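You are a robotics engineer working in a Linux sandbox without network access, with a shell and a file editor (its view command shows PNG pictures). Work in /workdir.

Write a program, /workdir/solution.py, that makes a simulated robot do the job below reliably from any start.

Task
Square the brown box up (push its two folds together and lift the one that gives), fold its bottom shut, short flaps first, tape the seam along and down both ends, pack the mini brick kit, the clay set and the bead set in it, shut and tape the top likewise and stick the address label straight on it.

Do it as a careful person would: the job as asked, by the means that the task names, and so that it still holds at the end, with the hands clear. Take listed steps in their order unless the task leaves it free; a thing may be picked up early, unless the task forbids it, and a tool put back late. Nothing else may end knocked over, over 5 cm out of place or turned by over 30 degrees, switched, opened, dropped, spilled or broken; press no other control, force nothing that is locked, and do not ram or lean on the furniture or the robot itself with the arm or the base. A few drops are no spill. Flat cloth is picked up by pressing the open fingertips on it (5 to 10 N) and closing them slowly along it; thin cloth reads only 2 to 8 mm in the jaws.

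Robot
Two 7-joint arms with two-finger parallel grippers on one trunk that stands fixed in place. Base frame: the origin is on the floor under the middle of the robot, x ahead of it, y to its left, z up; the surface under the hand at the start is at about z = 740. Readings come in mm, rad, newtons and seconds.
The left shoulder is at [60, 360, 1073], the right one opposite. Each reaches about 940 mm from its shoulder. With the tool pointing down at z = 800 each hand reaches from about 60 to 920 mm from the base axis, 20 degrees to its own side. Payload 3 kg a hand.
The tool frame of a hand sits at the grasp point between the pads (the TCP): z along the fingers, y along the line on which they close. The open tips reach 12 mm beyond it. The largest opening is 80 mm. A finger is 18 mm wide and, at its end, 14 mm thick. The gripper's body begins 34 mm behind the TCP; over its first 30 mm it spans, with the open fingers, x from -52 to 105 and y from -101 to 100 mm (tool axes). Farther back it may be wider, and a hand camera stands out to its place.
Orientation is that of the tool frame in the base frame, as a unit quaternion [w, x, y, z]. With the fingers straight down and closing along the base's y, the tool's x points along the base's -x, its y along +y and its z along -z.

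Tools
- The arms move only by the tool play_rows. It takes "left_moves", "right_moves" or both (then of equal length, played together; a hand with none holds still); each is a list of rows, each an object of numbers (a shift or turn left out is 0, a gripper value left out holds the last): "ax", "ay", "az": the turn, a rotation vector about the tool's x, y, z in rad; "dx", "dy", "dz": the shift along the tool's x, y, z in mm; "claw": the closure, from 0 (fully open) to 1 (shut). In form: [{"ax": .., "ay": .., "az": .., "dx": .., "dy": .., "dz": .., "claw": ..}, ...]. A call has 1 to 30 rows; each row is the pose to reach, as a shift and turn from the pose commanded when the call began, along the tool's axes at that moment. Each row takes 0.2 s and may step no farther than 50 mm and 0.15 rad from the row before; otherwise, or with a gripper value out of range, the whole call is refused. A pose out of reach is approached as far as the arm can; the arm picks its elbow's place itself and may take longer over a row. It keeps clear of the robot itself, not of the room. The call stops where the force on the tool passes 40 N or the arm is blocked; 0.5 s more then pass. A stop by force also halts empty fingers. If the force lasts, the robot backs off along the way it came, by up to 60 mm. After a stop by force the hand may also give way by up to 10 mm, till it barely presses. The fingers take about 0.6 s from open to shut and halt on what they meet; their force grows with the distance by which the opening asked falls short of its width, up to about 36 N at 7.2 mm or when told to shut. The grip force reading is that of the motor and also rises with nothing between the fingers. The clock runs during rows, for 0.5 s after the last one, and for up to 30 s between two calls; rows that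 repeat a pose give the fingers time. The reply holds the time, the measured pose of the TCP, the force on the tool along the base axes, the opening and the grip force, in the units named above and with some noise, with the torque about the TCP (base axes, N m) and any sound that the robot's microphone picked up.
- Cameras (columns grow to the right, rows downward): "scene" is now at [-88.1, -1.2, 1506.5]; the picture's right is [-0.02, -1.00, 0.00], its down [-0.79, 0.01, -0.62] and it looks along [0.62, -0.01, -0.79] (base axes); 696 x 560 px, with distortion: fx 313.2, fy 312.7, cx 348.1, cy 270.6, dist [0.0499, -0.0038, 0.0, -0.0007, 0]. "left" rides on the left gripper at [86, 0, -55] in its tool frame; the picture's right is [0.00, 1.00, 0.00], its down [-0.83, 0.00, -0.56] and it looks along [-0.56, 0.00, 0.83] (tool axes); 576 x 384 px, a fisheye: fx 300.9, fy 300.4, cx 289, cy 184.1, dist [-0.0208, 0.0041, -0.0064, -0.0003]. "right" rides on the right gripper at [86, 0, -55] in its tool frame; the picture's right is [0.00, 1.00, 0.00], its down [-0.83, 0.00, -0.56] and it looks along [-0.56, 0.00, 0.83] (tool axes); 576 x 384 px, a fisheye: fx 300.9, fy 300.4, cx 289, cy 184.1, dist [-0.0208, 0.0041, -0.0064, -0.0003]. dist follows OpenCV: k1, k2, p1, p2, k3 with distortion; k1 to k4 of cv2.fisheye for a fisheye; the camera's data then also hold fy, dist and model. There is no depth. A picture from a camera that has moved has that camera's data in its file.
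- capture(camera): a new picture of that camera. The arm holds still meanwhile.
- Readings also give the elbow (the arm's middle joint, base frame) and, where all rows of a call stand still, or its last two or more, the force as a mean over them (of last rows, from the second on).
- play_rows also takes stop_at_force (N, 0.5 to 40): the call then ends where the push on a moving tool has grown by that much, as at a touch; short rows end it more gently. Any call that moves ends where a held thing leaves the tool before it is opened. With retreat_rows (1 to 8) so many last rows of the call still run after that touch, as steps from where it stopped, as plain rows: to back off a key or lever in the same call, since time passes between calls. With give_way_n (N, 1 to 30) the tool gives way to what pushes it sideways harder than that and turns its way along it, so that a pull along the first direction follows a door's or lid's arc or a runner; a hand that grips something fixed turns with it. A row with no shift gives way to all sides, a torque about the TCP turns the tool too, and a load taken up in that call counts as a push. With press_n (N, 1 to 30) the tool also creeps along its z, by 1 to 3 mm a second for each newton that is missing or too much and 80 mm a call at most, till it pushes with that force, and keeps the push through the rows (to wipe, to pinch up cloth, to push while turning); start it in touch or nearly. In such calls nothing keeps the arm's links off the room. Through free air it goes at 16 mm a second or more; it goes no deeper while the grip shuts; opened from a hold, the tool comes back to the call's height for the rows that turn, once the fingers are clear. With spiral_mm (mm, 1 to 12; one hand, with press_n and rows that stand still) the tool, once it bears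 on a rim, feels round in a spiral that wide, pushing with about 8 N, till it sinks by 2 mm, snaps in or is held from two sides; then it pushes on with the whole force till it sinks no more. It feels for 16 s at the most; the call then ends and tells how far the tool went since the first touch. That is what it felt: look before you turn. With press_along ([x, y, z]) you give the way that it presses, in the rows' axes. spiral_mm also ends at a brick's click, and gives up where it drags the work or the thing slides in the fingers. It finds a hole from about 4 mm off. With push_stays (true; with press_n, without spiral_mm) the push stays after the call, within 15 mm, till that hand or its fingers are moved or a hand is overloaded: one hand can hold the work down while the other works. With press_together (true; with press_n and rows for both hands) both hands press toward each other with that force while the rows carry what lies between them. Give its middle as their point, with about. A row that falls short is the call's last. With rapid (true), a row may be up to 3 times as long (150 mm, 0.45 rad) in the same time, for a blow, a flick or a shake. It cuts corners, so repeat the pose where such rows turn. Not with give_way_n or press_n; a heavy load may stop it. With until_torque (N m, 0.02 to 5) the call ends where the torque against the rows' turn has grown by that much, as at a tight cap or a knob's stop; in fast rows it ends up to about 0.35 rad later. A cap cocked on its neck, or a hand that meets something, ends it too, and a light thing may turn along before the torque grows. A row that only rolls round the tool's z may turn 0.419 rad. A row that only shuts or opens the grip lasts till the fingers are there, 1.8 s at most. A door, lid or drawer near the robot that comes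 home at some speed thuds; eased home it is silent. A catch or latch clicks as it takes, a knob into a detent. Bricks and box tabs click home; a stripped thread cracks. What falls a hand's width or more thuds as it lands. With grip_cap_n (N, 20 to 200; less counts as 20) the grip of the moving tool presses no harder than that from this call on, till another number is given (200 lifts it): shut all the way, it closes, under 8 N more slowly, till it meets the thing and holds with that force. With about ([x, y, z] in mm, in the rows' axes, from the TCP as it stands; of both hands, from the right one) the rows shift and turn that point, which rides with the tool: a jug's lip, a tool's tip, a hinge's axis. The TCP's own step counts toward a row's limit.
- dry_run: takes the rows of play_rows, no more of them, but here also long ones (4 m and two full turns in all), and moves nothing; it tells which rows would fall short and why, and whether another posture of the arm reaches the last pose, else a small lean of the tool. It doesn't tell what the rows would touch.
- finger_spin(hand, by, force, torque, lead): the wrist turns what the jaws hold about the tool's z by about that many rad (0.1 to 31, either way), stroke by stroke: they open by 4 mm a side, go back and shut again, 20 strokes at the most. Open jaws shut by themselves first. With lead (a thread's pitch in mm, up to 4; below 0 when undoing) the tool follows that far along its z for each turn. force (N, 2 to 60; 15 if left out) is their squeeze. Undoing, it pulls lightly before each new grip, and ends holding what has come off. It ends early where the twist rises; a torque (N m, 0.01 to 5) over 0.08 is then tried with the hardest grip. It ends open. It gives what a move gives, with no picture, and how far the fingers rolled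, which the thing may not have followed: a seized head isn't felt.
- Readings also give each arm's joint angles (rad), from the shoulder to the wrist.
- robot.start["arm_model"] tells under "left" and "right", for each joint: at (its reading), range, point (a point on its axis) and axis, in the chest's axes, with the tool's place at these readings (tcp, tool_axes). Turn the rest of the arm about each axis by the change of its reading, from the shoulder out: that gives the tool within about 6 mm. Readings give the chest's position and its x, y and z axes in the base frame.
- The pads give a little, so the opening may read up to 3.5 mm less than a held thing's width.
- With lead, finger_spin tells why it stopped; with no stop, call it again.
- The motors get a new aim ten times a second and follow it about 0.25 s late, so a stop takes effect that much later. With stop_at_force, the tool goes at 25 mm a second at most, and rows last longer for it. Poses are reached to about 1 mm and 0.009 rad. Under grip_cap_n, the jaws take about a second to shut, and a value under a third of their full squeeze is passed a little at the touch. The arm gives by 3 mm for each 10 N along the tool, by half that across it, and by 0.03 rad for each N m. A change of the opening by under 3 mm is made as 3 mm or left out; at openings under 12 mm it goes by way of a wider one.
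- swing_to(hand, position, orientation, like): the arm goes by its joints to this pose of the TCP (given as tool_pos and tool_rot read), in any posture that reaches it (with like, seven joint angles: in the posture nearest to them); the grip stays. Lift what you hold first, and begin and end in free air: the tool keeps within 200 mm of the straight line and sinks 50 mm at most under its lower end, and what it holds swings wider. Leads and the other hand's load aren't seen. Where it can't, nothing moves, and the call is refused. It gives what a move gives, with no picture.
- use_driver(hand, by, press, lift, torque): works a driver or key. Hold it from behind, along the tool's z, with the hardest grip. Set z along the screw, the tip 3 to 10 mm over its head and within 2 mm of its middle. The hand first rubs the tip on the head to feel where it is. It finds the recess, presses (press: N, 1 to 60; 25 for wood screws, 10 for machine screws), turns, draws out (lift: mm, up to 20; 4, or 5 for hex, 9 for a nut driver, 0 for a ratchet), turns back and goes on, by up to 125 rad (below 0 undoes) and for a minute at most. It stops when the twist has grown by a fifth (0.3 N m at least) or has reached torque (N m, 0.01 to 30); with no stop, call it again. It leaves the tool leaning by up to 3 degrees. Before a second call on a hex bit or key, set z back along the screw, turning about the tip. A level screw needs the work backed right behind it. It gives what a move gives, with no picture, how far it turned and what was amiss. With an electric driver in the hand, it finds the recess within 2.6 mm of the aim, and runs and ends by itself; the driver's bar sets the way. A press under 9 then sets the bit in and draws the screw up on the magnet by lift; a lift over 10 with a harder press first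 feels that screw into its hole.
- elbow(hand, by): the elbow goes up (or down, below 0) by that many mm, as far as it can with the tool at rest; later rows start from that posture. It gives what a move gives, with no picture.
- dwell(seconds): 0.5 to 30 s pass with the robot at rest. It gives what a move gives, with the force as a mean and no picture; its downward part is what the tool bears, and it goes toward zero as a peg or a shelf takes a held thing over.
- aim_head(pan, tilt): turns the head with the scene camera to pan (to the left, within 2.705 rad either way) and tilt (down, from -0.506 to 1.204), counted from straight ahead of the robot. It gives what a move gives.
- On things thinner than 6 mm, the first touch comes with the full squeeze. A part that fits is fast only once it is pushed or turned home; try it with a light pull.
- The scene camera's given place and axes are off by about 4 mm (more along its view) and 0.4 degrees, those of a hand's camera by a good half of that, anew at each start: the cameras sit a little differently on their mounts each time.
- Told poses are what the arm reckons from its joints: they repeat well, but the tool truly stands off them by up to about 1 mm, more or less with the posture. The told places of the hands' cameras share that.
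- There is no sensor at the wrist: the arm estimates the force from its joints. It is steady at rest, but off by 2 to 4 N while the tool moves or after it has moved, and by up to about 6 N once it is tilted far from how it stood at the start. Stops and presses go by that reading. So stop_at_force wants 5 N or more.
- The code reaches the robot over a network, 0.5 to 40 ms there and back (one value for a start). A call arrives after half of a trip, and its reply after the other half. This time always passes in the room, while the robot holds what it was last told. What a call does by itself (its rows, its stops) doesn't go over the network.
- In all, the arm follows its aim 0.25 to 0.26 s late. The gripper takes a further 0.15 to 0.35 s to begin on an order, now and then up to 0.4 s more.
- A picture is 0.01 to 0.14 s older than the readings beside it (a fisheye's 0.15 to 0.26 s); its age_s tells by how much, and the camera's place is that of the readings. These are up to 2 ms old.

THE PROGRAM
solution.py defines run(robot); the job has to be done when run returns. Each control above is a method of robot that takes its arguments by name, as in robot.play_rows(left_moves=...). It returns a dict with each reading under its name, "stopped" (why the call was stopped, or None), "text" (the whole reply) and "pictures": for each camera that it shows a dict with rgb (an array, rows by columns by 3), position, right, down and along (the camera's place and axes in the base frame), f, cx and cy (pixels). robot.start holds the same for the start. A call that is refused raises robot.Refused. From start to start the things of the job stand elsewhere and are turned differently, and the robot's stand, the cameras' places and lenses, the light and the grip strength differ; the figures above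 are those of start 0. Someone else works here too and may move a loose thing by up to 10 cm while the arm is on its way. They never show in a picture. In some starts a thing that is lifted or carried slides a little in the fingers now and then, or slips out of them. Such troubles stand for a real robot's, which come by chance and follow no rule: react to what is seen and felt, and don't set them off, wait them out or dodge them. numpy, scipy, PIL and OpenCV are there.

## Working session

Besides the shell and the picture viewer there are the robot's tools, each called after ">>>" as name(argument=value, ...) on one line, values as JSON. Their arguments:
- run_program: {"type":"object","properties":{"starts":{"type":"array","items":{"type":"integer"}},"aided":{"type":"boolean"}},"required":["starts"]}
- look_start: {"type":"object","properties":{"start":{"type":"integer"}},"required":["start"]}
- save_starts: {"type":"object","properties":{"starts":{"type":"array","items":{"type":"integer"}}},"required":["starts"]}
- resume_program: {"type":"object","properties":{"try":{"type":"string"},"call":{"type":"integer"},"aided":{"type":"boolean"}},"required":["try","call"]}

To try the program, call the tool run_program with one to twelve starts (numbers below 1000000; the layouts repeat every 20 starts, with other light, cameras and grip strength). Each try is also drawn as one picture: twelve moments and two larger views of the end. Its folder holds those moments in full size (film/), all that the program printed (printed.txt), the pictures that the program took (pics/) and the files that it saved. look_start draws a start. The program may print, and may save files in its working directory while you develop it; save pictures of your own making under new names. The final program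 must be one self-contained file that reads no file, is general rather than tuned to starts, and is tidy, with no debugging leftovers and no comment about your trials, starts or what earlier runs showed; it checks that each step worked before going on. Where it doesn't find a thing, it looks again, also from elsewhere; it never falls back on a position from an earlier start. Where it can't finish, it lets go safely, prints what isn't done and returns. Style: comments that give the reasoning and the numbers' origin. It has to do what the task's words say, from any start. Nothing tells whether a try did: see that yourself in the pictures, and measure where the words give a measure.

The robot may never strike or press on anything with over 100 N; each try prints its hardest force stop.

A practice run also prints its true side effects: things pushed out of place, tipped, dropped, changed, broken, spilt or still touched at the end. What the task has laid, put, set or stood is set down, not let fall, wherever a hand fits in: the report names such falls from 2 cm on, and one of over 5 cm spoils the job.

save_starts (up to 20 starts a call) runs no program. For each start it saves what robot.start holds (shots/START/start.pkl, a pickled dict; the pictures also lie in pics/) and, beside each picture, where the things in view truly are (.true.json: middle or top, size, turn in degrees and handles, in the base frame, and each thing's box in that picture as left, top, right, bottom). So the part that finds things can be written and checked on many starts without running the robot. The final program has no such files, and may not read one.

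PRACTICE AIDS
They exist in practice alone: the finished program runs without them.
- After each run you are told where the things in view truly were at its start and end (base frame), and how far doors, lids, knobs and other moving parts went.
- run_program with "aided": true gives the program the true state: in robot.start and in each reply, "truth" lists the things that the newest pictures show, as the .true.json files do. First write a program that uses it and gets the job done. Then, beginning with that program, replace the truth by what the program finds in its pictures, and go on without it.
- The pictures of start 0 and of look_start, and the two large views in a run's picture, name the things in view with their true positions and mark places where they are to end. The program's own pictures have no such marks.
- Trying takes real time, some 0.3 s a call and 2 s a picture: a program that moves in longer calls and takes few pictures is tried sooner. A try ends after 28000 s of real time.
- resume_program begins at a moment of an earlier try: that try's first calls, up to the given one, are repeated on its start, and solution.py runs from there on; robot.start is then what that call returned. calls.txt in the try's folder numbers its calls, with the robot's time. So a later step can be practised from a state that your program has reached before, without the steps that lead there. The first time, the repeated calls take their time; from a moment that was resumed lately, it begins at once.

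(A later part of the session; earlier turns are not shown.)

```bash
cd /workdir; ls; ls src runs; cat src/1_geometry.py src/2_arms.py
```

```text
dev
log.txt
m.png
m2.png
pics
runs
shots
solution.py
src
start0
runs:
002_start1
003_start7
004_start7
005_start7
006_start7
007_start7
008_start7
009_start7
010_start7
011_start7
012_start7
013_start7
014_start7
015_start7
016_start7
017_start7
018_start7
019_start7

src:
1_geometry.py
2_arms.py
3_vision.py
4_things.py
5_paths.py
"""Square, close, tape, pack and label a cardboard box with two arms.

Lengths are mm, angles degrees (joints rad), forces N, all in the base frame.  A pose is a pair
(position, rotation matrix).  A place is (x, y, yaw) on the table.
"""
import itertools
import math

import cv2
import numpy as np
from scipy.spatial.transform import Rotation

X, Y, Z = np.eye(3)
HANDS = ("left", "right")
TABLE = 740.0


class Trouble(Exception):
    """A step did not work and cannot be mended."""


# ---------------------------------------------------------------------------------- geometry
def vec(*parts):
    return np.array(parts, float)


def norm(v):
    return float(np.linalg.norm(v))


def unit(v):
    return np.asarray(v, float) / norm(v)


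def cosd(angle):
    return math.cos(math.radians(angle))


def sind(angle):
    return math.sin(math.radians(angle))


def wrap(angle, period=360):
    return (angle + period / 2) % period - period / 2


def heading(yaw):
    return vec(cosd(yaw), sind(yaw), 0)


def yaw_of(v):
    return math.degrees(math.atan2(v[1], v[0]))


def turn(axis, angle):
    return Rotation.from_rotvec(unit(axis) * math.radians(angle)).as_matrix()


def rotvec(R):
    return Rotation.from_matrix(R).as_rotvec()


def lean(toward, angle=0.0):
    """Fingers down, tipped by `angle` toward a level direction; the camera is on the other side."""
    z = toward * sind(angle) - Z * cosd(angle)
    x = -toward * cosd(angle) - Z * sind(angle)
    return np.column_stack([x, np.cross(z, x), z])


def put(point, R, spot):
    """The pose with orientation R in which `spot` (tool axes) is at `point`."""
    return point - R @ spot, R


def blend(a, b, share):
    return (a[0] + (b[0] - a[0]) * share,
            a[1] @ Rotation.from_rotvec(rotvec(a[1].T @ b[1]) * share).as_matrix())


def steps_between(a, b, shift, swing):
    return max(1, math.ceil(norm(b[0] - a[0]) / shift - 1e-6),
               math.ceil(norm(rotvec(a[1].T @ b[1])) / swing - 1e-6))


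def subdivide(poses, shift, swing):
    out = [poses[0]]
    for a, b in zip(poses, poses[1:]):
        n = steps_between(a, b, shift, swing)
        out += [blend(a, b, (k + 1) / n) for k in range(n)]
    return out


def brick(xs, ys, zs):
    """The corners of an axis-parallel block."""
    return np.array(list(itertools.product(xs, ys, zs)), float)


def drum(x, y, radius, zs):
    """Corners that stand for an upright cylinder."""
    return np.array([(x + radius * cosd(a), y + radius * sind(a), z)
                     for a in range(0, 360, 15) for z in zs])


def placed(parts, place):
    """Parts given about a point on the table, moved to `place`."""
    R = turn(Z, place[2])
    return [part @ R.T + (place[0], place[1], TABLE) for part in parts]


# ---------------------------------------------------------------------------------- the arms
# Balls (x, y, z, radius; tool axes) that wrap the gripper's body, camera and wrist.
HAND_BALLS = np.array([(0, 70, -70, 38), (0, -70, -70, 38), (0, 0, -70, 46), (90, 0, -65, 22),
                       (0, 0, -125, 55), (0, 0, -175, 58)], float)


class Arm:
    """One arm's kinematics, for many postures at once.

    The robot follows rows with the least joint motion, so where a path takes the joints depends on
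    the posture it starts from.  Playing the path here first shows which postures stay off the limits.
    """

    def __init__(self, start, hand):
        model = start["arm_model"][hand]
        chest, origin = np.array(start["chest axes"]).T, np.array(start["chest position"])
        self.zero = np.array(model["at"])
        self.low, self.high = np.array(model["range"]).T
        self.points = np.array(model["point"]) @ chest.T + origin
        self.axes = np.array([unit(a) for a in model["axis"]]) @ chest.T
        self.tcp = chest @ model["tcp"] + origin
        self.tool = Rotation.from_matrix(chest @ np.array(model["tool_axes"]).T).as_matrix()
        self.cross = np.array([np.cross(np.eye(3), a) for a in self.axes])

    def forward(self, q):
        """TCP, tool axes, joint points and joint axes of the postures q."""
        angle = (q - self.zero)[..., None, None]
        turns = np.eye(3) + np.sin(angle) * self.cross + (1 - np.cos(angle)) * (self.cross @ self.cross)
        R = turns[:, 0]
        points, axes = [np.broadcast_to(self.points[0], (len(q), 3))], [R @ self.axes[0]]
        for j in range(1, 7):
            points.append(points[-1] + R @ (self.points[j] - self.points[j - 1]))
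            axes.append(R @ self.axes[j])
            R = R @ turns[:, j]
        tcp = points[-1] + R @ (self.tcp - self.points[6])
        return tcp, R @ self.tool, np.stack(points, 1), np.stack(axes, 1)

    def approach(self, q, pose, damping=1e-4):
        """One least-motion step toward a pose; also the miss (m or rad) before that step."""
        tcp, R, points, axes = self.forward(q)
        miss = np.c_[(pose[0] - tcp) / 1000, rotvec(pose[1] @ R.transpose(0, 2, 1))]
        jacobian_t = np.concatenate([np.cross(axes, tcp[:, None] - points) / 1000, axes], 2)
        gram = jacobian_t.transpose(0, 2, 1) @ jacobian_t + damping * np.eye(6)
        step = (jacobian_t @ np.linalg.solve(gram, miss[..., None]))[..., 0]
        step *= np.minimum(1, 0.5 / (np.abs(step).max(1, keepdims=True) + 1e-9))
        return np.clip(q + step, self.low, self.high), np.abs(miss).max(1)

    def postures(self, pose, tries=80):
        """A spread of the postures that reach a pose."""
        q = self.low + (self.high - self.low) * np.random.default_rng(0).uniform(0.1, 0.9, (tries, 7))
        for k in range(28):
            q, miss = self.approach(q, pose, 1e-2 if k < 18 else 1e-5)
        return q[miss < 1e-3]

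    def follow(self, q, poses):
        """Plays a path from the postures q.  Gives each one's ease and its postures along the way.

        Ease is the least distance (rad) to a joint limit; it is cut where joints race (near a
        singularity), where the elbow hangs low over the table and where the path is not reached.
        """
        ease, trail = np.full(len(q), 0.5), []
        for pose in subdivide(poses, 30, 0.1):
            before = q
            for _ in range(2):
                q, miss = self.approach(q, pose)
            room = np.minimum(q - self.low, self.high - q)
            room[:, 3] = np.minimum(room[:, 3], q[:, 3] - 0.4)  # the arm is straight at 0.47
            ease = np.minimum.reduce([ease, room.min(1), 0.75 - 1.5 * np.abs(q - before).max(1),
                                      1 - 50 * miss, (self.forward(q)[2][:, 3, 2] - 1000) / 200])
            trail.append(q)
        return ease, np.array(trail)

    def balls(self, q):
        """Centres (one row of them for each posture) and radii of balls that wrap the arm."""
        tcp, R, points, axes = self.forward(q)
        upper = [points[:, 1] + (points[:, 2] - points[:, 1]) * s for s in (0, 0.3, 0.6, 0.85)]
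        fore = [points[:, 5] - axes[:, 4] * back for back in (320, 240, 160, 80, 0)]
        links = np.stack(upper + [points[:, 3]] + fore + [points[:, 6], points[:, 6] - axes[:, 6] * 50], 1)
        hand = tcp[:, None] + np.einsum("nij,kj->nki", R, HAND_BALLS[:, :3])
        return np.concatenate([links, hand], 1), np.r_[[68] * 4, 80, [70] * 5, 62, 50, HAND_BALLS[:, 3]]


def gap_between(a, b):
    """The least distance between two sets of balls (centres, radii)."""
    spans = np.linalg.norm(a[0][..., :, None, :] - b[0][..., None, :, :], axis=-1)
    return (spans - a[1][:, None] - b[1]).min((-1, -2))


def hand_points(opening):
    """Points (tool axes) that cover the fingers, the gripper's body, its camera and the wrist."""
    inner = opening / 2
    ring = np.array([(cosd(a), sind(a), 0) for a in range(0, 360, 30)])
    return np.vstack([
        brick((-9, 9), (-inner - 14, -inner, inner, inner + 14), (12, -5)),
        brick((-10, 10), (-inner - 25, inner + 25), (-25,)),
        brick((-25, 25), np.linspace(-101, 101, 7), (-37, -70, -105)),
        brick((-52,), (-16, 16), (-45, -85)),
        brick((50, 75, 105), (-12, 12), (-50, -80)),
        ring * 70 - Z * 130, ring * 62 - Z * 200, ring * 62 - Z * 270])
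```

```bash
cd /workdir; cat src/3_vision.py src/4_things.py
```

```text
# ---------------------------------------------------------------------------------- seeing
# Hue, saturation and brightness ranges after dividing the picture by the table's grey.  The
# saturation bounds lie half-way between a thing's own and the table's, which puts outlines right.
COLOURS = {
    "brown": ((20, 44), (0.26, 0.60), (0.25, 9)),
    "green": ((85, 160), (0.22, 1), (0.2, 9)),
    "blue": ((185, 225), (0.16, 1), (0.35, 9)),
    "purple": ((250, 325), (0.16, 1), (0.25, 9)),
    "red": ((-16, 14), (0.45, 1), (0.3, 9)),
    "black": ((-20, 340), (0, 0.4), (0, 0.52)),
    "white": ((-20, 340), (0, 0.22), (1.28, 9)),
}


class View:
    """A picture redrawn as a pinhole camera's, so that straight edges are straight."""

    FOCAL, WIDTH, HEIGHT = 300.0, 840, 560

    def __init__(self, pic, balls, cast=None):
        self.eye = np.array(pic["position"], float)
        self.axes = np.array([pic["right"], pic["down"], pic["along"]], float)
        x, y = np.meshgrid((np.arange(self.WIDTH) - self.WIDTH / 2) / self.FOCAL,
                           (np.arange(self.HEIGHT) - self.HEIGHT / 2) / self.FOCAL)
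        column, row = self.distort(pic, x, y)
        rgb = cv2.remap(cv2.GaussianBlur(pic["rgb"].astype(np.float32), (0, 0), 0.6), column, row,
                        cv2.INTER_LINEAR)
        rows, columns = pic["rgb"].shape[:2]
        self.valid = (column > 1) & (column < columns - 2) & (row > 1) & (row < rows - 2)
        rays = (np.dstack([x, y, np.ones_like(x)]) @ self.axes).astype(np.float32)
        rays /= np.linalg.norm(rays, axis=2, keepdims=True)
        for centre, radius in zip(*balls):  # what the robot hides tells nothing
            distance = norm(centre - self.eye)
            if distance > radius:
                toward = unit(centre - self.eye).astype(np.float32)
                self.valid &= rays @ toward < math.sqrt(1 - (radius / distance) ** 2)
        ground = self.eye + rays * ((TABLE - self.eye[2]) / np.minimum(rays[..., 2:], -1e-3))
        self.near = (np.abs(ground[..., 0] - 560) < 400) & (np.abs(ground[..., 1] + 160) < 620)
        middle = self.valid & (np.abs(ground[..., 0] - 530) < 230) & (np.abs(ground[..., 1] + 150) < 400)
        self.grey = self.table_grey(rgb[middle][::7] + 1, cast)
        self.hsv = cv2.cvtColor((rgb / self.grey).astype(np.float32), cv2.COLOR_RGB2HSV)
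        self.hsv[..., 0] -= 360 * (self.hsv[..., 0] > 340)

    @staticmethod
    def distort(pic, x, y):
        k, r = pic["dist"], np.hypot(x, y) + 1e-9
        if pic["model"] == "fisheye":
            t = np.arctan(r)
            scale = t * np.polyval([k[3], k[2], k[1], k[0], 1], t * t) / r
            x, y = x * scale, y * scale
        else:
            scale = np.polyval([k[4], k[1], k[0], 1], r * r)
            x, y = (x * scale + 2 * k[2] * x * y + k[3] * (r * r + 2 * x * x),
                    y * scale + 2 * k[3] * x * y + k[2] * (r * r + 2 * y * y))
        return (pic["f"] * x + pic["cx"]).astype(np.float32), (pic["fy"] * y + pic["cy"]).astype(np.float32)

    @staticmethod
    def table_grey(samples, cast):
        """The table's colour: the median of the nearly grey samples.  A known cast is kept."""
        tint = np.log(samples / (1.0 if cast is None else cast))
        grey = samples[np.ptp(tint, axis=1) < (0.33 if cast is None else 0.15)]
        if len(grey) < 300:
            return vec(125, 120, 110) if cast is None else cast
        level = np.median(grey, 0)
        return level if cast is None else cast * level.sum() / cast.sum()

    def pixels(self, points):
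        d = (points - self.eye) @ self.axes.T
        return d[..., :2] / np.maximum(d[..., 2:], 15) * self.FOCAL + (self.WIDTH / 2, self.HEIGHT / 2)

    def at_height(self, pixels, z):
        rays = np.c_[(pixels - (self.WIDTH / 2, self.HEIGHT / 2)) / self.FOCAL, np.ones(len(pixels))] @ self.axes
        return self.eye + rays * (z - self.eye[2]) / np.minimum(rays[:, 2:], -1e-3)

    def mask(self, colour):
        low, high = np.array(COLOURS[colour], float).T
        return cv2.inRange(self.hsv, low, high) // 255 * self.valid.astype(np.uint8)

    def silhouette(self, parts):
        image = np.zeros(self.valid.shape, np.uint8)
        for part in parts:
            hull = cv2.convexHull(np.round(self.pixels(part) * 16).astype(np.int32))
            cv2.fillConvexPoly(image, hull, 1, shift=4)
        return image

    def blobs(self, mask, bridge):
        """The outlines of the patches of a mask that lie over the work table, the largest first."""
        mask = cv2.morphologyEx(mask * self.near, cv2.MORPH_OPEN, np.ones((2, 2), np.uint8), anchor=(0, 0))
        mask = cv2.morphologyEx(mask, cv2.MORPH_CLOSE, np.ones((bridge, bridge), np.uint8))
        found = cv2.findContours(mask, cv2.RETR_EXTERNAL, cv2.CHAIN_APPROX_SIMPLE)[0]
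        return sorted((c for c in found if cv2.contourArea(c) > 25), key=cv2.contourArea, reverse=True)


def sample(image, pixels):
    pixels = pixels.astype(np.float32)
    return cv2.remap(image.astype(np.float32), pixels[..., 0], pixels[..., 1], cv2.INTER_LINEAR)


def outline(view, parts):
    """Points on the outline of a set of convex parts: their weights on the corners, and outward normals."""
    weights, normals, first = [], [], 0
    count = sum(len(part) for part in parts)
    for part in parts:
        pixels = view.pixels(part)
        depth = np.maximum((part - view.eye) @ view.axes[2], 15)
        hull = cv2.convexHull(pixels.astype(np.float32), returnPoints=False)[:, 0]
        for a, b in zip(hull, np.roll(hull, -1)):
            edge = pixels[b] - pixels[a]
            n = min(60, round(norm(edge) / 4))
            if n and min(depth[a], depth[b]) > 15:
                share = (np.arange(n) + 0.5) / n
                w = np.zeros((n, count))
                w[:, first + a], w[:, first + b] = 1 - share, share
                weights.append(w)
                normals += [unit((edge[1], -edge[0]))] * n
        first += len(part)
    if not weights:
        return np.zeros((0, count)), np.zeros((0, 2))
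    weights, normals = np.vstack(weights), np.array(normals)
    pixels = view.pixels(weights @ np.vstack(parts))
    beyond = (pixels + 2.5 * normals)[None]
    free = (sample(view.silhouette(parts), beyond)[0] < 0.1) & (sample(view.valid, beyond)[0] > 0.9)
    return weights[free], normals[free]


def fit(views, masks, shape, guess, spread, reaches=(24, 16, 10, 6, 4, 4)):
    """Moves the parameters of shape(x) (convex parts) till its outline lies on the masks' edges.

    Across each point of the outline the mask is summed over a short line, which tells how far off the
    edge is.  `spread` is how far each parameter may plausibly be from the guess.  Gives the
    parameters, the share of the visible outline that lies on an edge, and their uncertainty.
    """
    guess, spread = np.array(guess, float), np.array(spread, float)
    x = guess.copy()
    for reach in reaches:
        parts = shape(x)
        corners = np.vstack(parts)
        nudged = [np.vstack(shape(x + 0.1 * step)) for step in np.eye(len(x))]
        gram, pull = np.diag(spread ** -2), (guess - x) / spread ** 2
        seen = agreed = 0
        for view, mask in zip(views, masks):
            weights, normals = outline(view, parts)
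            if not len(weights):
                continue
            pixels = view.pixels(weights @ corners)
            line = pixels[:, None] + normals[:, None] * np.arange(-reach, reach + 1)[:, None]
            profile, clear = sample(mask, line), sample(view.valid, line).min(1) > 0.9
            offset = profile.sum(1) - reach - 0.5
            edge = clear & (profile[:, 0] > 0.5) & (profile[:, -1] < 0.5)
            slope = np.column_stack([((view.pixels(weights @ c) - pixels) * normals).sum(1) for c in nudged]) * 10
            trust = 0.1 * edge / (1 + (offset / (0.3 * reach)) ** 2)  # neighbours err together: 3 px each
            gram += slope.T @ (slope * trust[:, None])
            pull += slope.T @ (offset * trust)
            seen += clear.sum()
            agreed += (edge & (np.abs(offset) < 2.5)).sum()
        x += np.linalg.solve(gram, pull)
    return x, agreed / (seen + 10), np.sqrt(np.diag(np.linalg.inv(gram)))


# ---------------------------------------------------------------------------------- the things
SETS = {"brick kit": ("green", 170, 56, 40), "clay set": ("blue", 150, 52, 40), "bead set": ("purple", 130, 40, 34)}
LABEL_LENGTH, LABEL_WIDTH, FEEDER_HEIGHT = 114, 76, 75

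# The tape gun lies on its side, x from the handle to the roller.
GUN_RED = [brick((-153, -25), (-26, -9), (14, 46)), drum(34, 7.5, 36, (54, 55))]
GUN_BODY = [brick((-153, -20), (-28, -6), (0, 47)), drum(34, 7.5, 55, (0, 58)), brick((60, 154), (-63, -15), (0, 56))]
GUN_GRIP, GUN_ROLLER, ROLLER_RADIUS = vec(-45, -17, 29), vec(141.5, -50.5, 29), 12

# The box: half its outer length, width and height, the board, and the flaps' length.
HALF_LONG, HALF_WIDE, HALF_HIGH, BOARD, FLAP = 123.5, 88.5, 52.75, 3.5, 86
SHORT_HINGE, LONG_HINGE = 47, 51  # heights of the flaps' creases over the box's middle
FLAT_LONG, FLAT_WIDE = 205, 137   # half the outline of the box as it comes


class Thing:
    """Something that lies on the table: `shape` is what shows in its colour, `body` what is in the way."""

    def __init__(self, name, colour, shape, body=None):
        self.name, self.colour, self.shape, self.body = name, colour, shape, body or shape
        self.place = None

    def masks(self, views, place):
        """Its colour in each view.  Print leaves holes in that, so a one-piece thing's patch is filled out."""
        masks = []
        for view in views:
            mask = view.mask(self.colour)
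            if len(self.shape) == 1:
                expected = view.silhouette(placed(self.shape, place))
                size = 2 * round(math.sqrt(expected.sum()) / 8) + 3
                count, patches = cv2.connectedComponents(mask * cv2.dilate(expected, np.ones((size, size))))
                inside = np.bincount(patches[expected > 0], minlength=count)
                whole = np.bincount(patches.ravel(), minlength=count)
                own = ((inside > 0.4 * whole) & (whole > 0.01 * expected.sum()) & (np.arange(count) > 0))[patches]
                mask = np.zeros_like(mask)
                if own.any():
                    cv2.fillConvexPoly(mask, cv2.convexHull(cv2.findNonZero(own.astype(np.uint8))), 1)
            masks.append(mask)
        return masks

    def guesses(self, views):
        """Places where a patch of its colour has about its size."""
        part = self.shape[0]
        size, middle = np.ptp(part, axis=0), part.mean(0)
        for view in views:
            for blob in view.blobs(view.mask(self.colour), 5)[:5]:
                ground = view.at_height(blob[:, 0].astype(float), TABLE + middle[2])
                centre, sides, angle = cv2.minAreaRect(ground[:, :2].astype(np.float32))
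                along = angle + 90 * (sides[1] > sides[0])
                if 0.55 * size[0] < max(sides) < size[0] + size[2] + 45 and min(sides) < size[1] + size[2] + 45:
                    for yaw in (along, along + 180)[:len(self.shape)]:
                        yield (*(centre - (turn(Z, yaw) @ middle)[:2]), yaw)

    def find(self, views):
        """Looks where it was last seen, and else everywhere.  Tells whether it was found."""
        best, tried = (0.45, None), []
        for guess in itertools.chain([] if self.place is None else [self.place], self.guesses(views)):
            if any(norm(np.subtract(guess, other)) < 12 for other in tried):
                continue
            tried.append(guess)
            place = guess
            for reaches in ((14, 10, 6), (6, 4, 4)):
                place, match, doubt = fit(views, self.masks(views, place), lambda x: placed(self.shape, x),
                                          place, (25, 25, 20), reaches)
            if match > best[0] and doubt.max() < 6:
                best = (match, place)
            if best[0] > 0.8:
                break
        if best[1] is not None:
            self.place = best[1]
        return best[1] is not None


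def set_of(name):
    colour, length, width, height = SETS[name]
    return Thing(name, colour, [brick((-length / 2, length / 2), (-width / 2, width / 2), (0, height))])


class Label(Thing):
    """The address label on its feeder; x points from the feeder's back to the label's free end."""

    def __init__(self):
        sheet = brick((-LABEL_LENGTH / 2, LABEL_LENGTH / 2), (-LABEL_WIDTH / 2, LABEL_WIDTH / 2),
                      (FEEDER_HEIGHT - 0.2, FEEDER_HEIGHT))
        super().__init__("address label", "white", [sheet], [brick((-86, 57), (-60, 60), (0, FEEDER_HEIGHT + 1))])

    def guesses(self, views):
        """Only white that lies on black is the label; its free end faces the robot."""
        for x, y, yaw in super().guesses(views):
            place = (x, y, 180 + wrap(yaw, 180))
            frame = [brick((-80, 25), (-55, 55), (FEEDER_HEIGHT,))]
            for view in views:
                rim = view.silhouette(placed(frame, place)) * view.valid * (1 - view.silhouette(placed(self.shape, place)))
                if (rim * view.mask("black")).sum() > 0.3 * rim.sum() > 0:
                    yield place
                    break


class Leaflet(Thing):
    """An A3 board that leans back by 27 degrees; its place is the middle of its foot."""

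    def __init__(self):
        board = np.array([(up * sind(27) + t, y, up * cosd(27)) for up in (0, 297) for y in (-210, 210) for t in (0, 2)])
        steps = [brick((z * math.tan(math.radians(27)), 195), (-210, 210), (0, z + 15)) for z in range(0, 260, 15)]
        super().__init__("leaflet", "white", [board], steps)

    def guesses(self, views):
        for view in views:
            for blob in view.blobs(view.mask("white"), 7)[:4]:
                ground = view.at_height(blob[:, 0].astype(float), TABLE)
                foot = ground[ground[:, 0] < ground[:, 0].min() + 110]
                if 620 < foot[:, 0].min() and 250 < np.ptp(foot[:, 1]) < 520:
                    yield foot[:, 0].min() + 20, (foot[:, 1].min() + foot[:, 1].max()) / 2, 0.0


def table_edge(view):
    """The table's near edge, where the picture turns from dark to light: a point on it and its inward normal."""
    light = (view.hsv[..., 2] > 0.68) * 2.0 - 1
    along = np.arange(-450, 451, 10.0)[:, None]
    best = (-np.inf, None, None)
    for yaw, x in itertools.product(range(-25, 26), range(150, 450, 4)):
        inward, point = heading(yaw), vec(x, -150, TABLE)
        line = point + along * np.cross(Z, inward)
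        sides = view.pixels(np.stack([line + inward * d for d in (5, 20, 45, -5, -12, -20)])).astype(int)
        rows, columns = sides[..., 1].clip(0, view.HEIGHT - 1), sides[..., 0].clip(0, view.WIDTH - 1)
        level = light[rows, columns] * view.valid[rows, columns].all(0)
        contrast = level[:3].sum() - level[3:].sum()
        if contrast > best[0]:
            best = (contrast, point, inward)
    return best[1:]


class Box:
    """The squared box.  `u` is its long axis (to the left), `v` the level one across it (away from the robot).

    `tilt` is its turn about u: 0 upright, 90 lying with the top flaps away from the robot, 180 on its
    top flaps.  `flaps` holds how far each flap is folded in: bottom then top, of each the short ones
    (+u, -u) and the long ones (+v, -v when upright).
    """

    def __init__(self, place, tilt, flaps=(0,) * 8, skew=0.0):
        self.place, self.tilt, self.flaps, self.skew = np.array(place, float), tilt, np.array(flaps, float), skew
        self.u = heading(place[2])
        self.v = np.cross(self.u, Z)
        height = {0: HALF_HIGH, 90: HALF_WIDE, 180: LONG_HINGE + FLAP - 1}[tilt]
        self.centre = vec(place[0], place[1], TABLE + height)
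        self.top = self.centre + Z * HALF_HIGH
        self.axes = turn(self.u, tilt) @ np.column_stack([self.v, self.u, Z])

    def moved(self, place, tilt=None):
        return Box(place, self.tilt if tilt is None else tilt, self.flaps, self.skew)

    def parts(self):
        """The walls as one block, and the flaps."""
        parts = [brick((-HALF_WIDE, HALF_WIDE), (-HALF_LONG, HALF_LONG), (-50.5, 50.5))]
        sides = ((Y, HALF_LONG, SHORT_HINGE, 82), (-Y, HALF_LONG, SHORT_HINGE, 82),
                 (X, HALF_WIDE, LONG_HINGE, 120), (-X, HALF_WIDE, LONG_HINGE, 120))
        for angle, (up, (out, reach, hinge, half)) in zip(self.flaps, itertools.product((-Z, Z), sides)):
            along = up * cosd(angle) - out * sind(angle)
            side = np.cross(out, up)
            board = brick((0, FLAP), (-half, half), (-BOARD / 2, BOARD / 2))
            parts.append(out * (reach - BOARD / 2) + up * hinge + board @ [along, side, np.cross(along, side)])
        shear = np.eye(3) + np.outer(Y, X) * math.tan(math.radians(self.skew))
        return [self.centre + part @ (self.axes @ shear).T for part in parts]

    def refit(self, views, spread=8.0, loose=4.0):
        """The box as the views show it, and how well it matches.  `loose` is the doubt in the flaps' angles."""
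        def box(x):
            return Box(x[:3], self.tilt, x[4:], x[3])

        masks = [cv2.morphologyEx(view.mask("brown"), cv2.MORPH_CLOSE, np.ones((3, 3), np.uint8)) for view in views]
        x, match, doubt = fit(views, masks, lambda x: box(x).parts(), np.r_[self.place, self.skew, self.flaps],
                              np.r_[spread, spread, spread / 2, 2.0, np.broadcast_to(loose, 8)])
        return box(x), match * (doubt[:3].max() < 3)


class Obstacles:
    """Upright blocks that stand on the table, and the table itself."""

    def __init__(self, things):
        rows = [(*thing.place, *part.min(0), *part.max(0), part.shape[0] > 8) for thing in things for part in thing.body]
        rows = np.array(rows, float).reshape(-1, 10)
        self.origin, self.cos, self.sin = rows[:, :2], np.cos(np.radians(rows[:, 2])), np.sin(np.radians(rows[:, 2]))
        self.middle, self.half = (rows[:, 3:6] + rows[:, 6:9]) / 2, (rows[:, 6:9] - rows[:, 3:6]) / 2
        self.rounding = rows[:, 9] * self.half[:, 0]  # a drum is a block rounded by its radius

    def room(self, points):
        """The least distance from the points to any block; below 0 inside one."""
        dx, dy = (points[:, None, k] - self.origin[:, k] for k in (0, 1))
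        x = np.abs(dx * self.cos + dy * self.sin - self.middle[:, 0]) - self.half[:, 0] + self.rounding
        y = np.abs(dy * self.cos - dx * self.sin - self.middle[:, 1]) - self.half[:, 1] + self.rounding
        side = np.hypot(np.maximum(x, 0), np.maximum(y, 0)) + np.minimum(np.maximum(x, y), 0) - self.rounding
        over = points[:, None, 2] - TABLE - self.middle[:, 2] - self.half[:, 2]
        return float(np.min(np.hypot(np.maximum(side, 0), np.maximum(over, 0)) + np.minimum(np.maximum(side, over), 0),
                            initial=500))


def swept(poses, points):
    """Where the points of a hand come along a path."""
    return np.vstack([p + points @ R.T for p, R in subdivide(poses, 25, 0.2)])


def edge_points(parts, spacing=30):
    """Points along the edges of blocks with eight corners."""
    pairs = [(a, a | bit) for a in range(8) for bit in (1, 2, 4) if not a & bit]
    return np.vstack([np.linspace(part[a], part[b], 2 + int(norm(part[b] - part[a]) / spacing))
                      for part in parts for a, b in pairs])
```

```bash
cd /workdir; cat src/5_paths.py; cat lib.py
```

```text
# ---------------------------------------------------------------------------------- the paths
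# Each function gives poses, most of them for both hands as {hand: [pose, ...]}.  The planner checks
# the very poses that are played later.
TOE, HEEL = vec(-9, 0, 12), vec(9, 0, 12)  # the fingertips' edges away from the camera and on its side
SIDES = {"left": 1, "right": -1}           # the left hand takes the box's +u end and its near side
HOME = {"left": (vec(490, 120, 1120), lean(X, -20)), "right": (vec(500, -440, 1120), lean(X, -20))}


def both(poses):
    """From a list of {hand: pose} to {hand: list of poses}."""
    return {hand: [pose[hand] for pose in poses] for hand in poses[0]}


def folds(place, angle, squeeze, raised=0.0):
    """Fingers at the two folds of the flat box at `place`, as it opens to a parallelogram of `angle`.

    The right fold rises straight up and the left one is pushed under it, so that the hands and the
    box keep to the patch of table that the flat box covered.
    """
    u = heading(place[2])
    left = vec(place[0], place[1], TABLE + 2) + u * (FLAT_LONG - min(170 * (1 - cosd(angle)), 130))
    span = 240 + 170 * cosd(angle) + 2 * BOARD * sind(angle) - squeeze
    right = left - u * math.sqrt(span ** 2 - raised ** 2) + Z * (raised + max(0, 177 * sind(angle) - 14))
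    tip = float(np.interp(angle, (35, 75), (0, 25)))  # keeps the gripper's body off the rising wall
    return {"left": put(left + Z * 18 * sind(tip), lean(-u, tip), TOE), "right": put(right, lean(u), TOE)}


def at_folds(place, gap, height):
    u = heading(place[2])
    return {hand: put(vec(place[0], place[1], TABLE + 2 + height) + s * u * (FLAT_LONG + gap), lean(-s * u), TOE)
            for hand, s in SIDES.items()}


def opened(place):
    """Where `folds` leaves the box."""
    centre = vec(place[0], place[1], 0) + heading(place[2]) * (FLAT_LONG - 130 - HALF_LONG)
    return Box((centre[0], centre[1], place[2]), 90)


def overfold(box):
    """The right hand's body rides on the top corner and shears the lying box over to 135 degrees."""
    foot = vec(box.place[0], box.place[1], TABLE) - box.u * (HALF_LONG - BOARD)
    return [(foot + box.u * (2.5 * tip - 13) + Z * float(np.interp(tip, (0, 25, 40), (139, 135, 126))), lean(box.u, -tip))
            for tip in range(0, 41, 5)]


class Carry:
    """The box between the fingertips of both hands, on its way from one place and tilt to another.

    The hands lean in by 43 degrees, the least that keeps their bodies off the end walls, and roll with
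    the box about its long axis.  `spot` is the point of the end wall that they hold (across, along the
    tube): as high as it can be at both ends of the way, which keeps the hands above the other things.
    """

    SPOTS = {(90, 180): (-35, -15), (180, 90): (-35, -15), (90, 0): (-45, 26), (0, 0): (0, 22), (180, 180): (0, -18)}
    CLAW = 0.62

    def __init__(self, box, goal, roll):
        self.box, self.goal, self.roll = box, goal, roll
        self.spot = self.SPOTS[box.tilt, goal.tilt]
        # Turning, the flaps' corners sweep a circle of 163 mm, which has to pass over the feeder.
        self.lift = TABLE + 255 if box.tilt != goal.tilt else box.centre[2] + 85

    def hands(self, share, gap, rise=0.0, height=None):
        """Both hands when that share of the way is done, `gap` off the walls."""
        centre = self.box.centre + (self.goal.centre - self.box.centre) * share
        centre[2] = (centre[2] if height is None else height) + rise
        u = heading(self.box.place[2] + (self.goal.place[2] - self.box.place[2]) * share)
        tilt = (self.goal.tilt - self.box.tilt) * share
        point = centre + turn(u, self.box.tilt + tilt) @ (np.cross(u, Z) * self.spot[0] + Z * self.spot[1])
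        return {hand: put(point + s * u * (HALF_LONG + gap), turn(u, self.roll + tilt) @ lean(-s * u, 43), TOE)
                for hand, s in SIDES.items()}

    def arrive(self):
        return [self.hands(0, 45, 110), self.hands(0, 16, 25), self.hands(0, 8)]

    def travel(self, gap):
        return [self.hands(share, gap, height=self.lift) for share in np.linspace(0, 1, 7)] + [self.hands(1, gap, 12)]

    def leave(self):
        return [self.hands(1, 12), self.hands(1, 18, 25), self.hands(1, 45, 110)]

    def whole(self):
        return both(self.arrive() + self.travel(0) + self.leave())


def on_flap(angle, radius, thickness=BOARD / 2):
    """(inward, up) from a flap's crease to a point on its outer face, when it is folded in by `angle`."""
    return radius * sind(angle) - thickness * cosd(angle), radius * cosd(angle) + thickness * sind(angle)


def short_flaps(box, track):
    """Open hands, upright, whose inner fingers follow a track (inward, up) from the short flaps' creases."""
    crease = box.centre + Z * SHORT_HINGE
    return [{hand: put(crease + s * box.u * (HALF_LONG - BOARD / 2 - inward) + Z * up, lean(box.v), vec(0, -s * 54, 12))
             for hand, s in SIDES.items()} for inward, up in track]


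def long_flaps(box, track, tip=40, spot=TOE):
    """Hands on the near and the far side whose fingertips follow a track (inward, up) from the long flaps' creases."""
    crease = box.centre + Z * LONG_HINGE
    return [{hand: put(crease - s * box.v * (HALF_WIDE - BOARD / 2 - inward) + Z * up, lean(s * box.v, tip), spot)
             for hand, s in SIDES.items()} for inward, up in track]


def over_seam(box, angle, press=0.0):
    """The open left hand with one finger on the near flap and one past its edge, as the flap stands at `angle`.

    When the flap is down, the second finger lies on the far flap, so one hand holds both.  The hand
    leans to the near side by 35 degrees, under the right arm that will reach across for the taping.
    """
    crease = box.centre + Z * (LONG_HINGE - press) - box.v * (HALF_WIDE - BOARD / 2)
    inward, up = on_flap(angle, 86)
    across = box.v * sind(angle) + Z * cosd(angle)
    y = box.u * cosd(20) - across * sind(20)
    z = lean(box.v, 35)[:, 2]
    z = unit(z - y * (y @ z))
    return put(crease + box.v * inward + Z * up - box.u * 50, np.column_stack([np.cross(y, z), y, z]), HEEL)


def beside_seam(box, height):
    """The left hand on the near flap, clear of the 60 mm wide gun that runs along the seam."""
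    return put(box.top - box.v * 58 + box.u * 10 + Z * height, lean(box.v, 45), HEEL)


def gun_pose(box, grasp, along, up, pitch):
    """The hand that holds the gun with its roller's axis `along` the seam (from the middle) and `up` from the top.

    The gun runs from the +u end to the -u end.  `pitch` is the angle between its handle and that way;
    `grasp` is the pose of the hand in the gun's axes.
    """
    x, y = box.u * cosd(pitch) - Z * sind(pitch), box.u * sind(pitch) + Z * cosd(pitch)
    R = np.column_stack([x, y, np.cross(x, y)])
    return box.top - box.u * along + Z * up + R @ (grasp[0] - GUN_ROLLER), R @ grasp[1]


PLAIN_GRASP = (GUN_GRIP, lean(X))


def tape_sketch(box):
    """The gun's way, roughly: up the first end, along the seam, down the other end and away."""
    return [gun_pose(box, PLAIN_GRASP, *stop) for stop in (
        (-185, 90, 90), (-165, -50, 92), (-135, -50, 92), (-135, 0, 90), (-70, 12, 85), (123, 12, 42),
        (135, 0, 35), (135, -55, 30), (150, -55, 60), (170, 60, 55))]

cat: lib.py: No such file or directory
```

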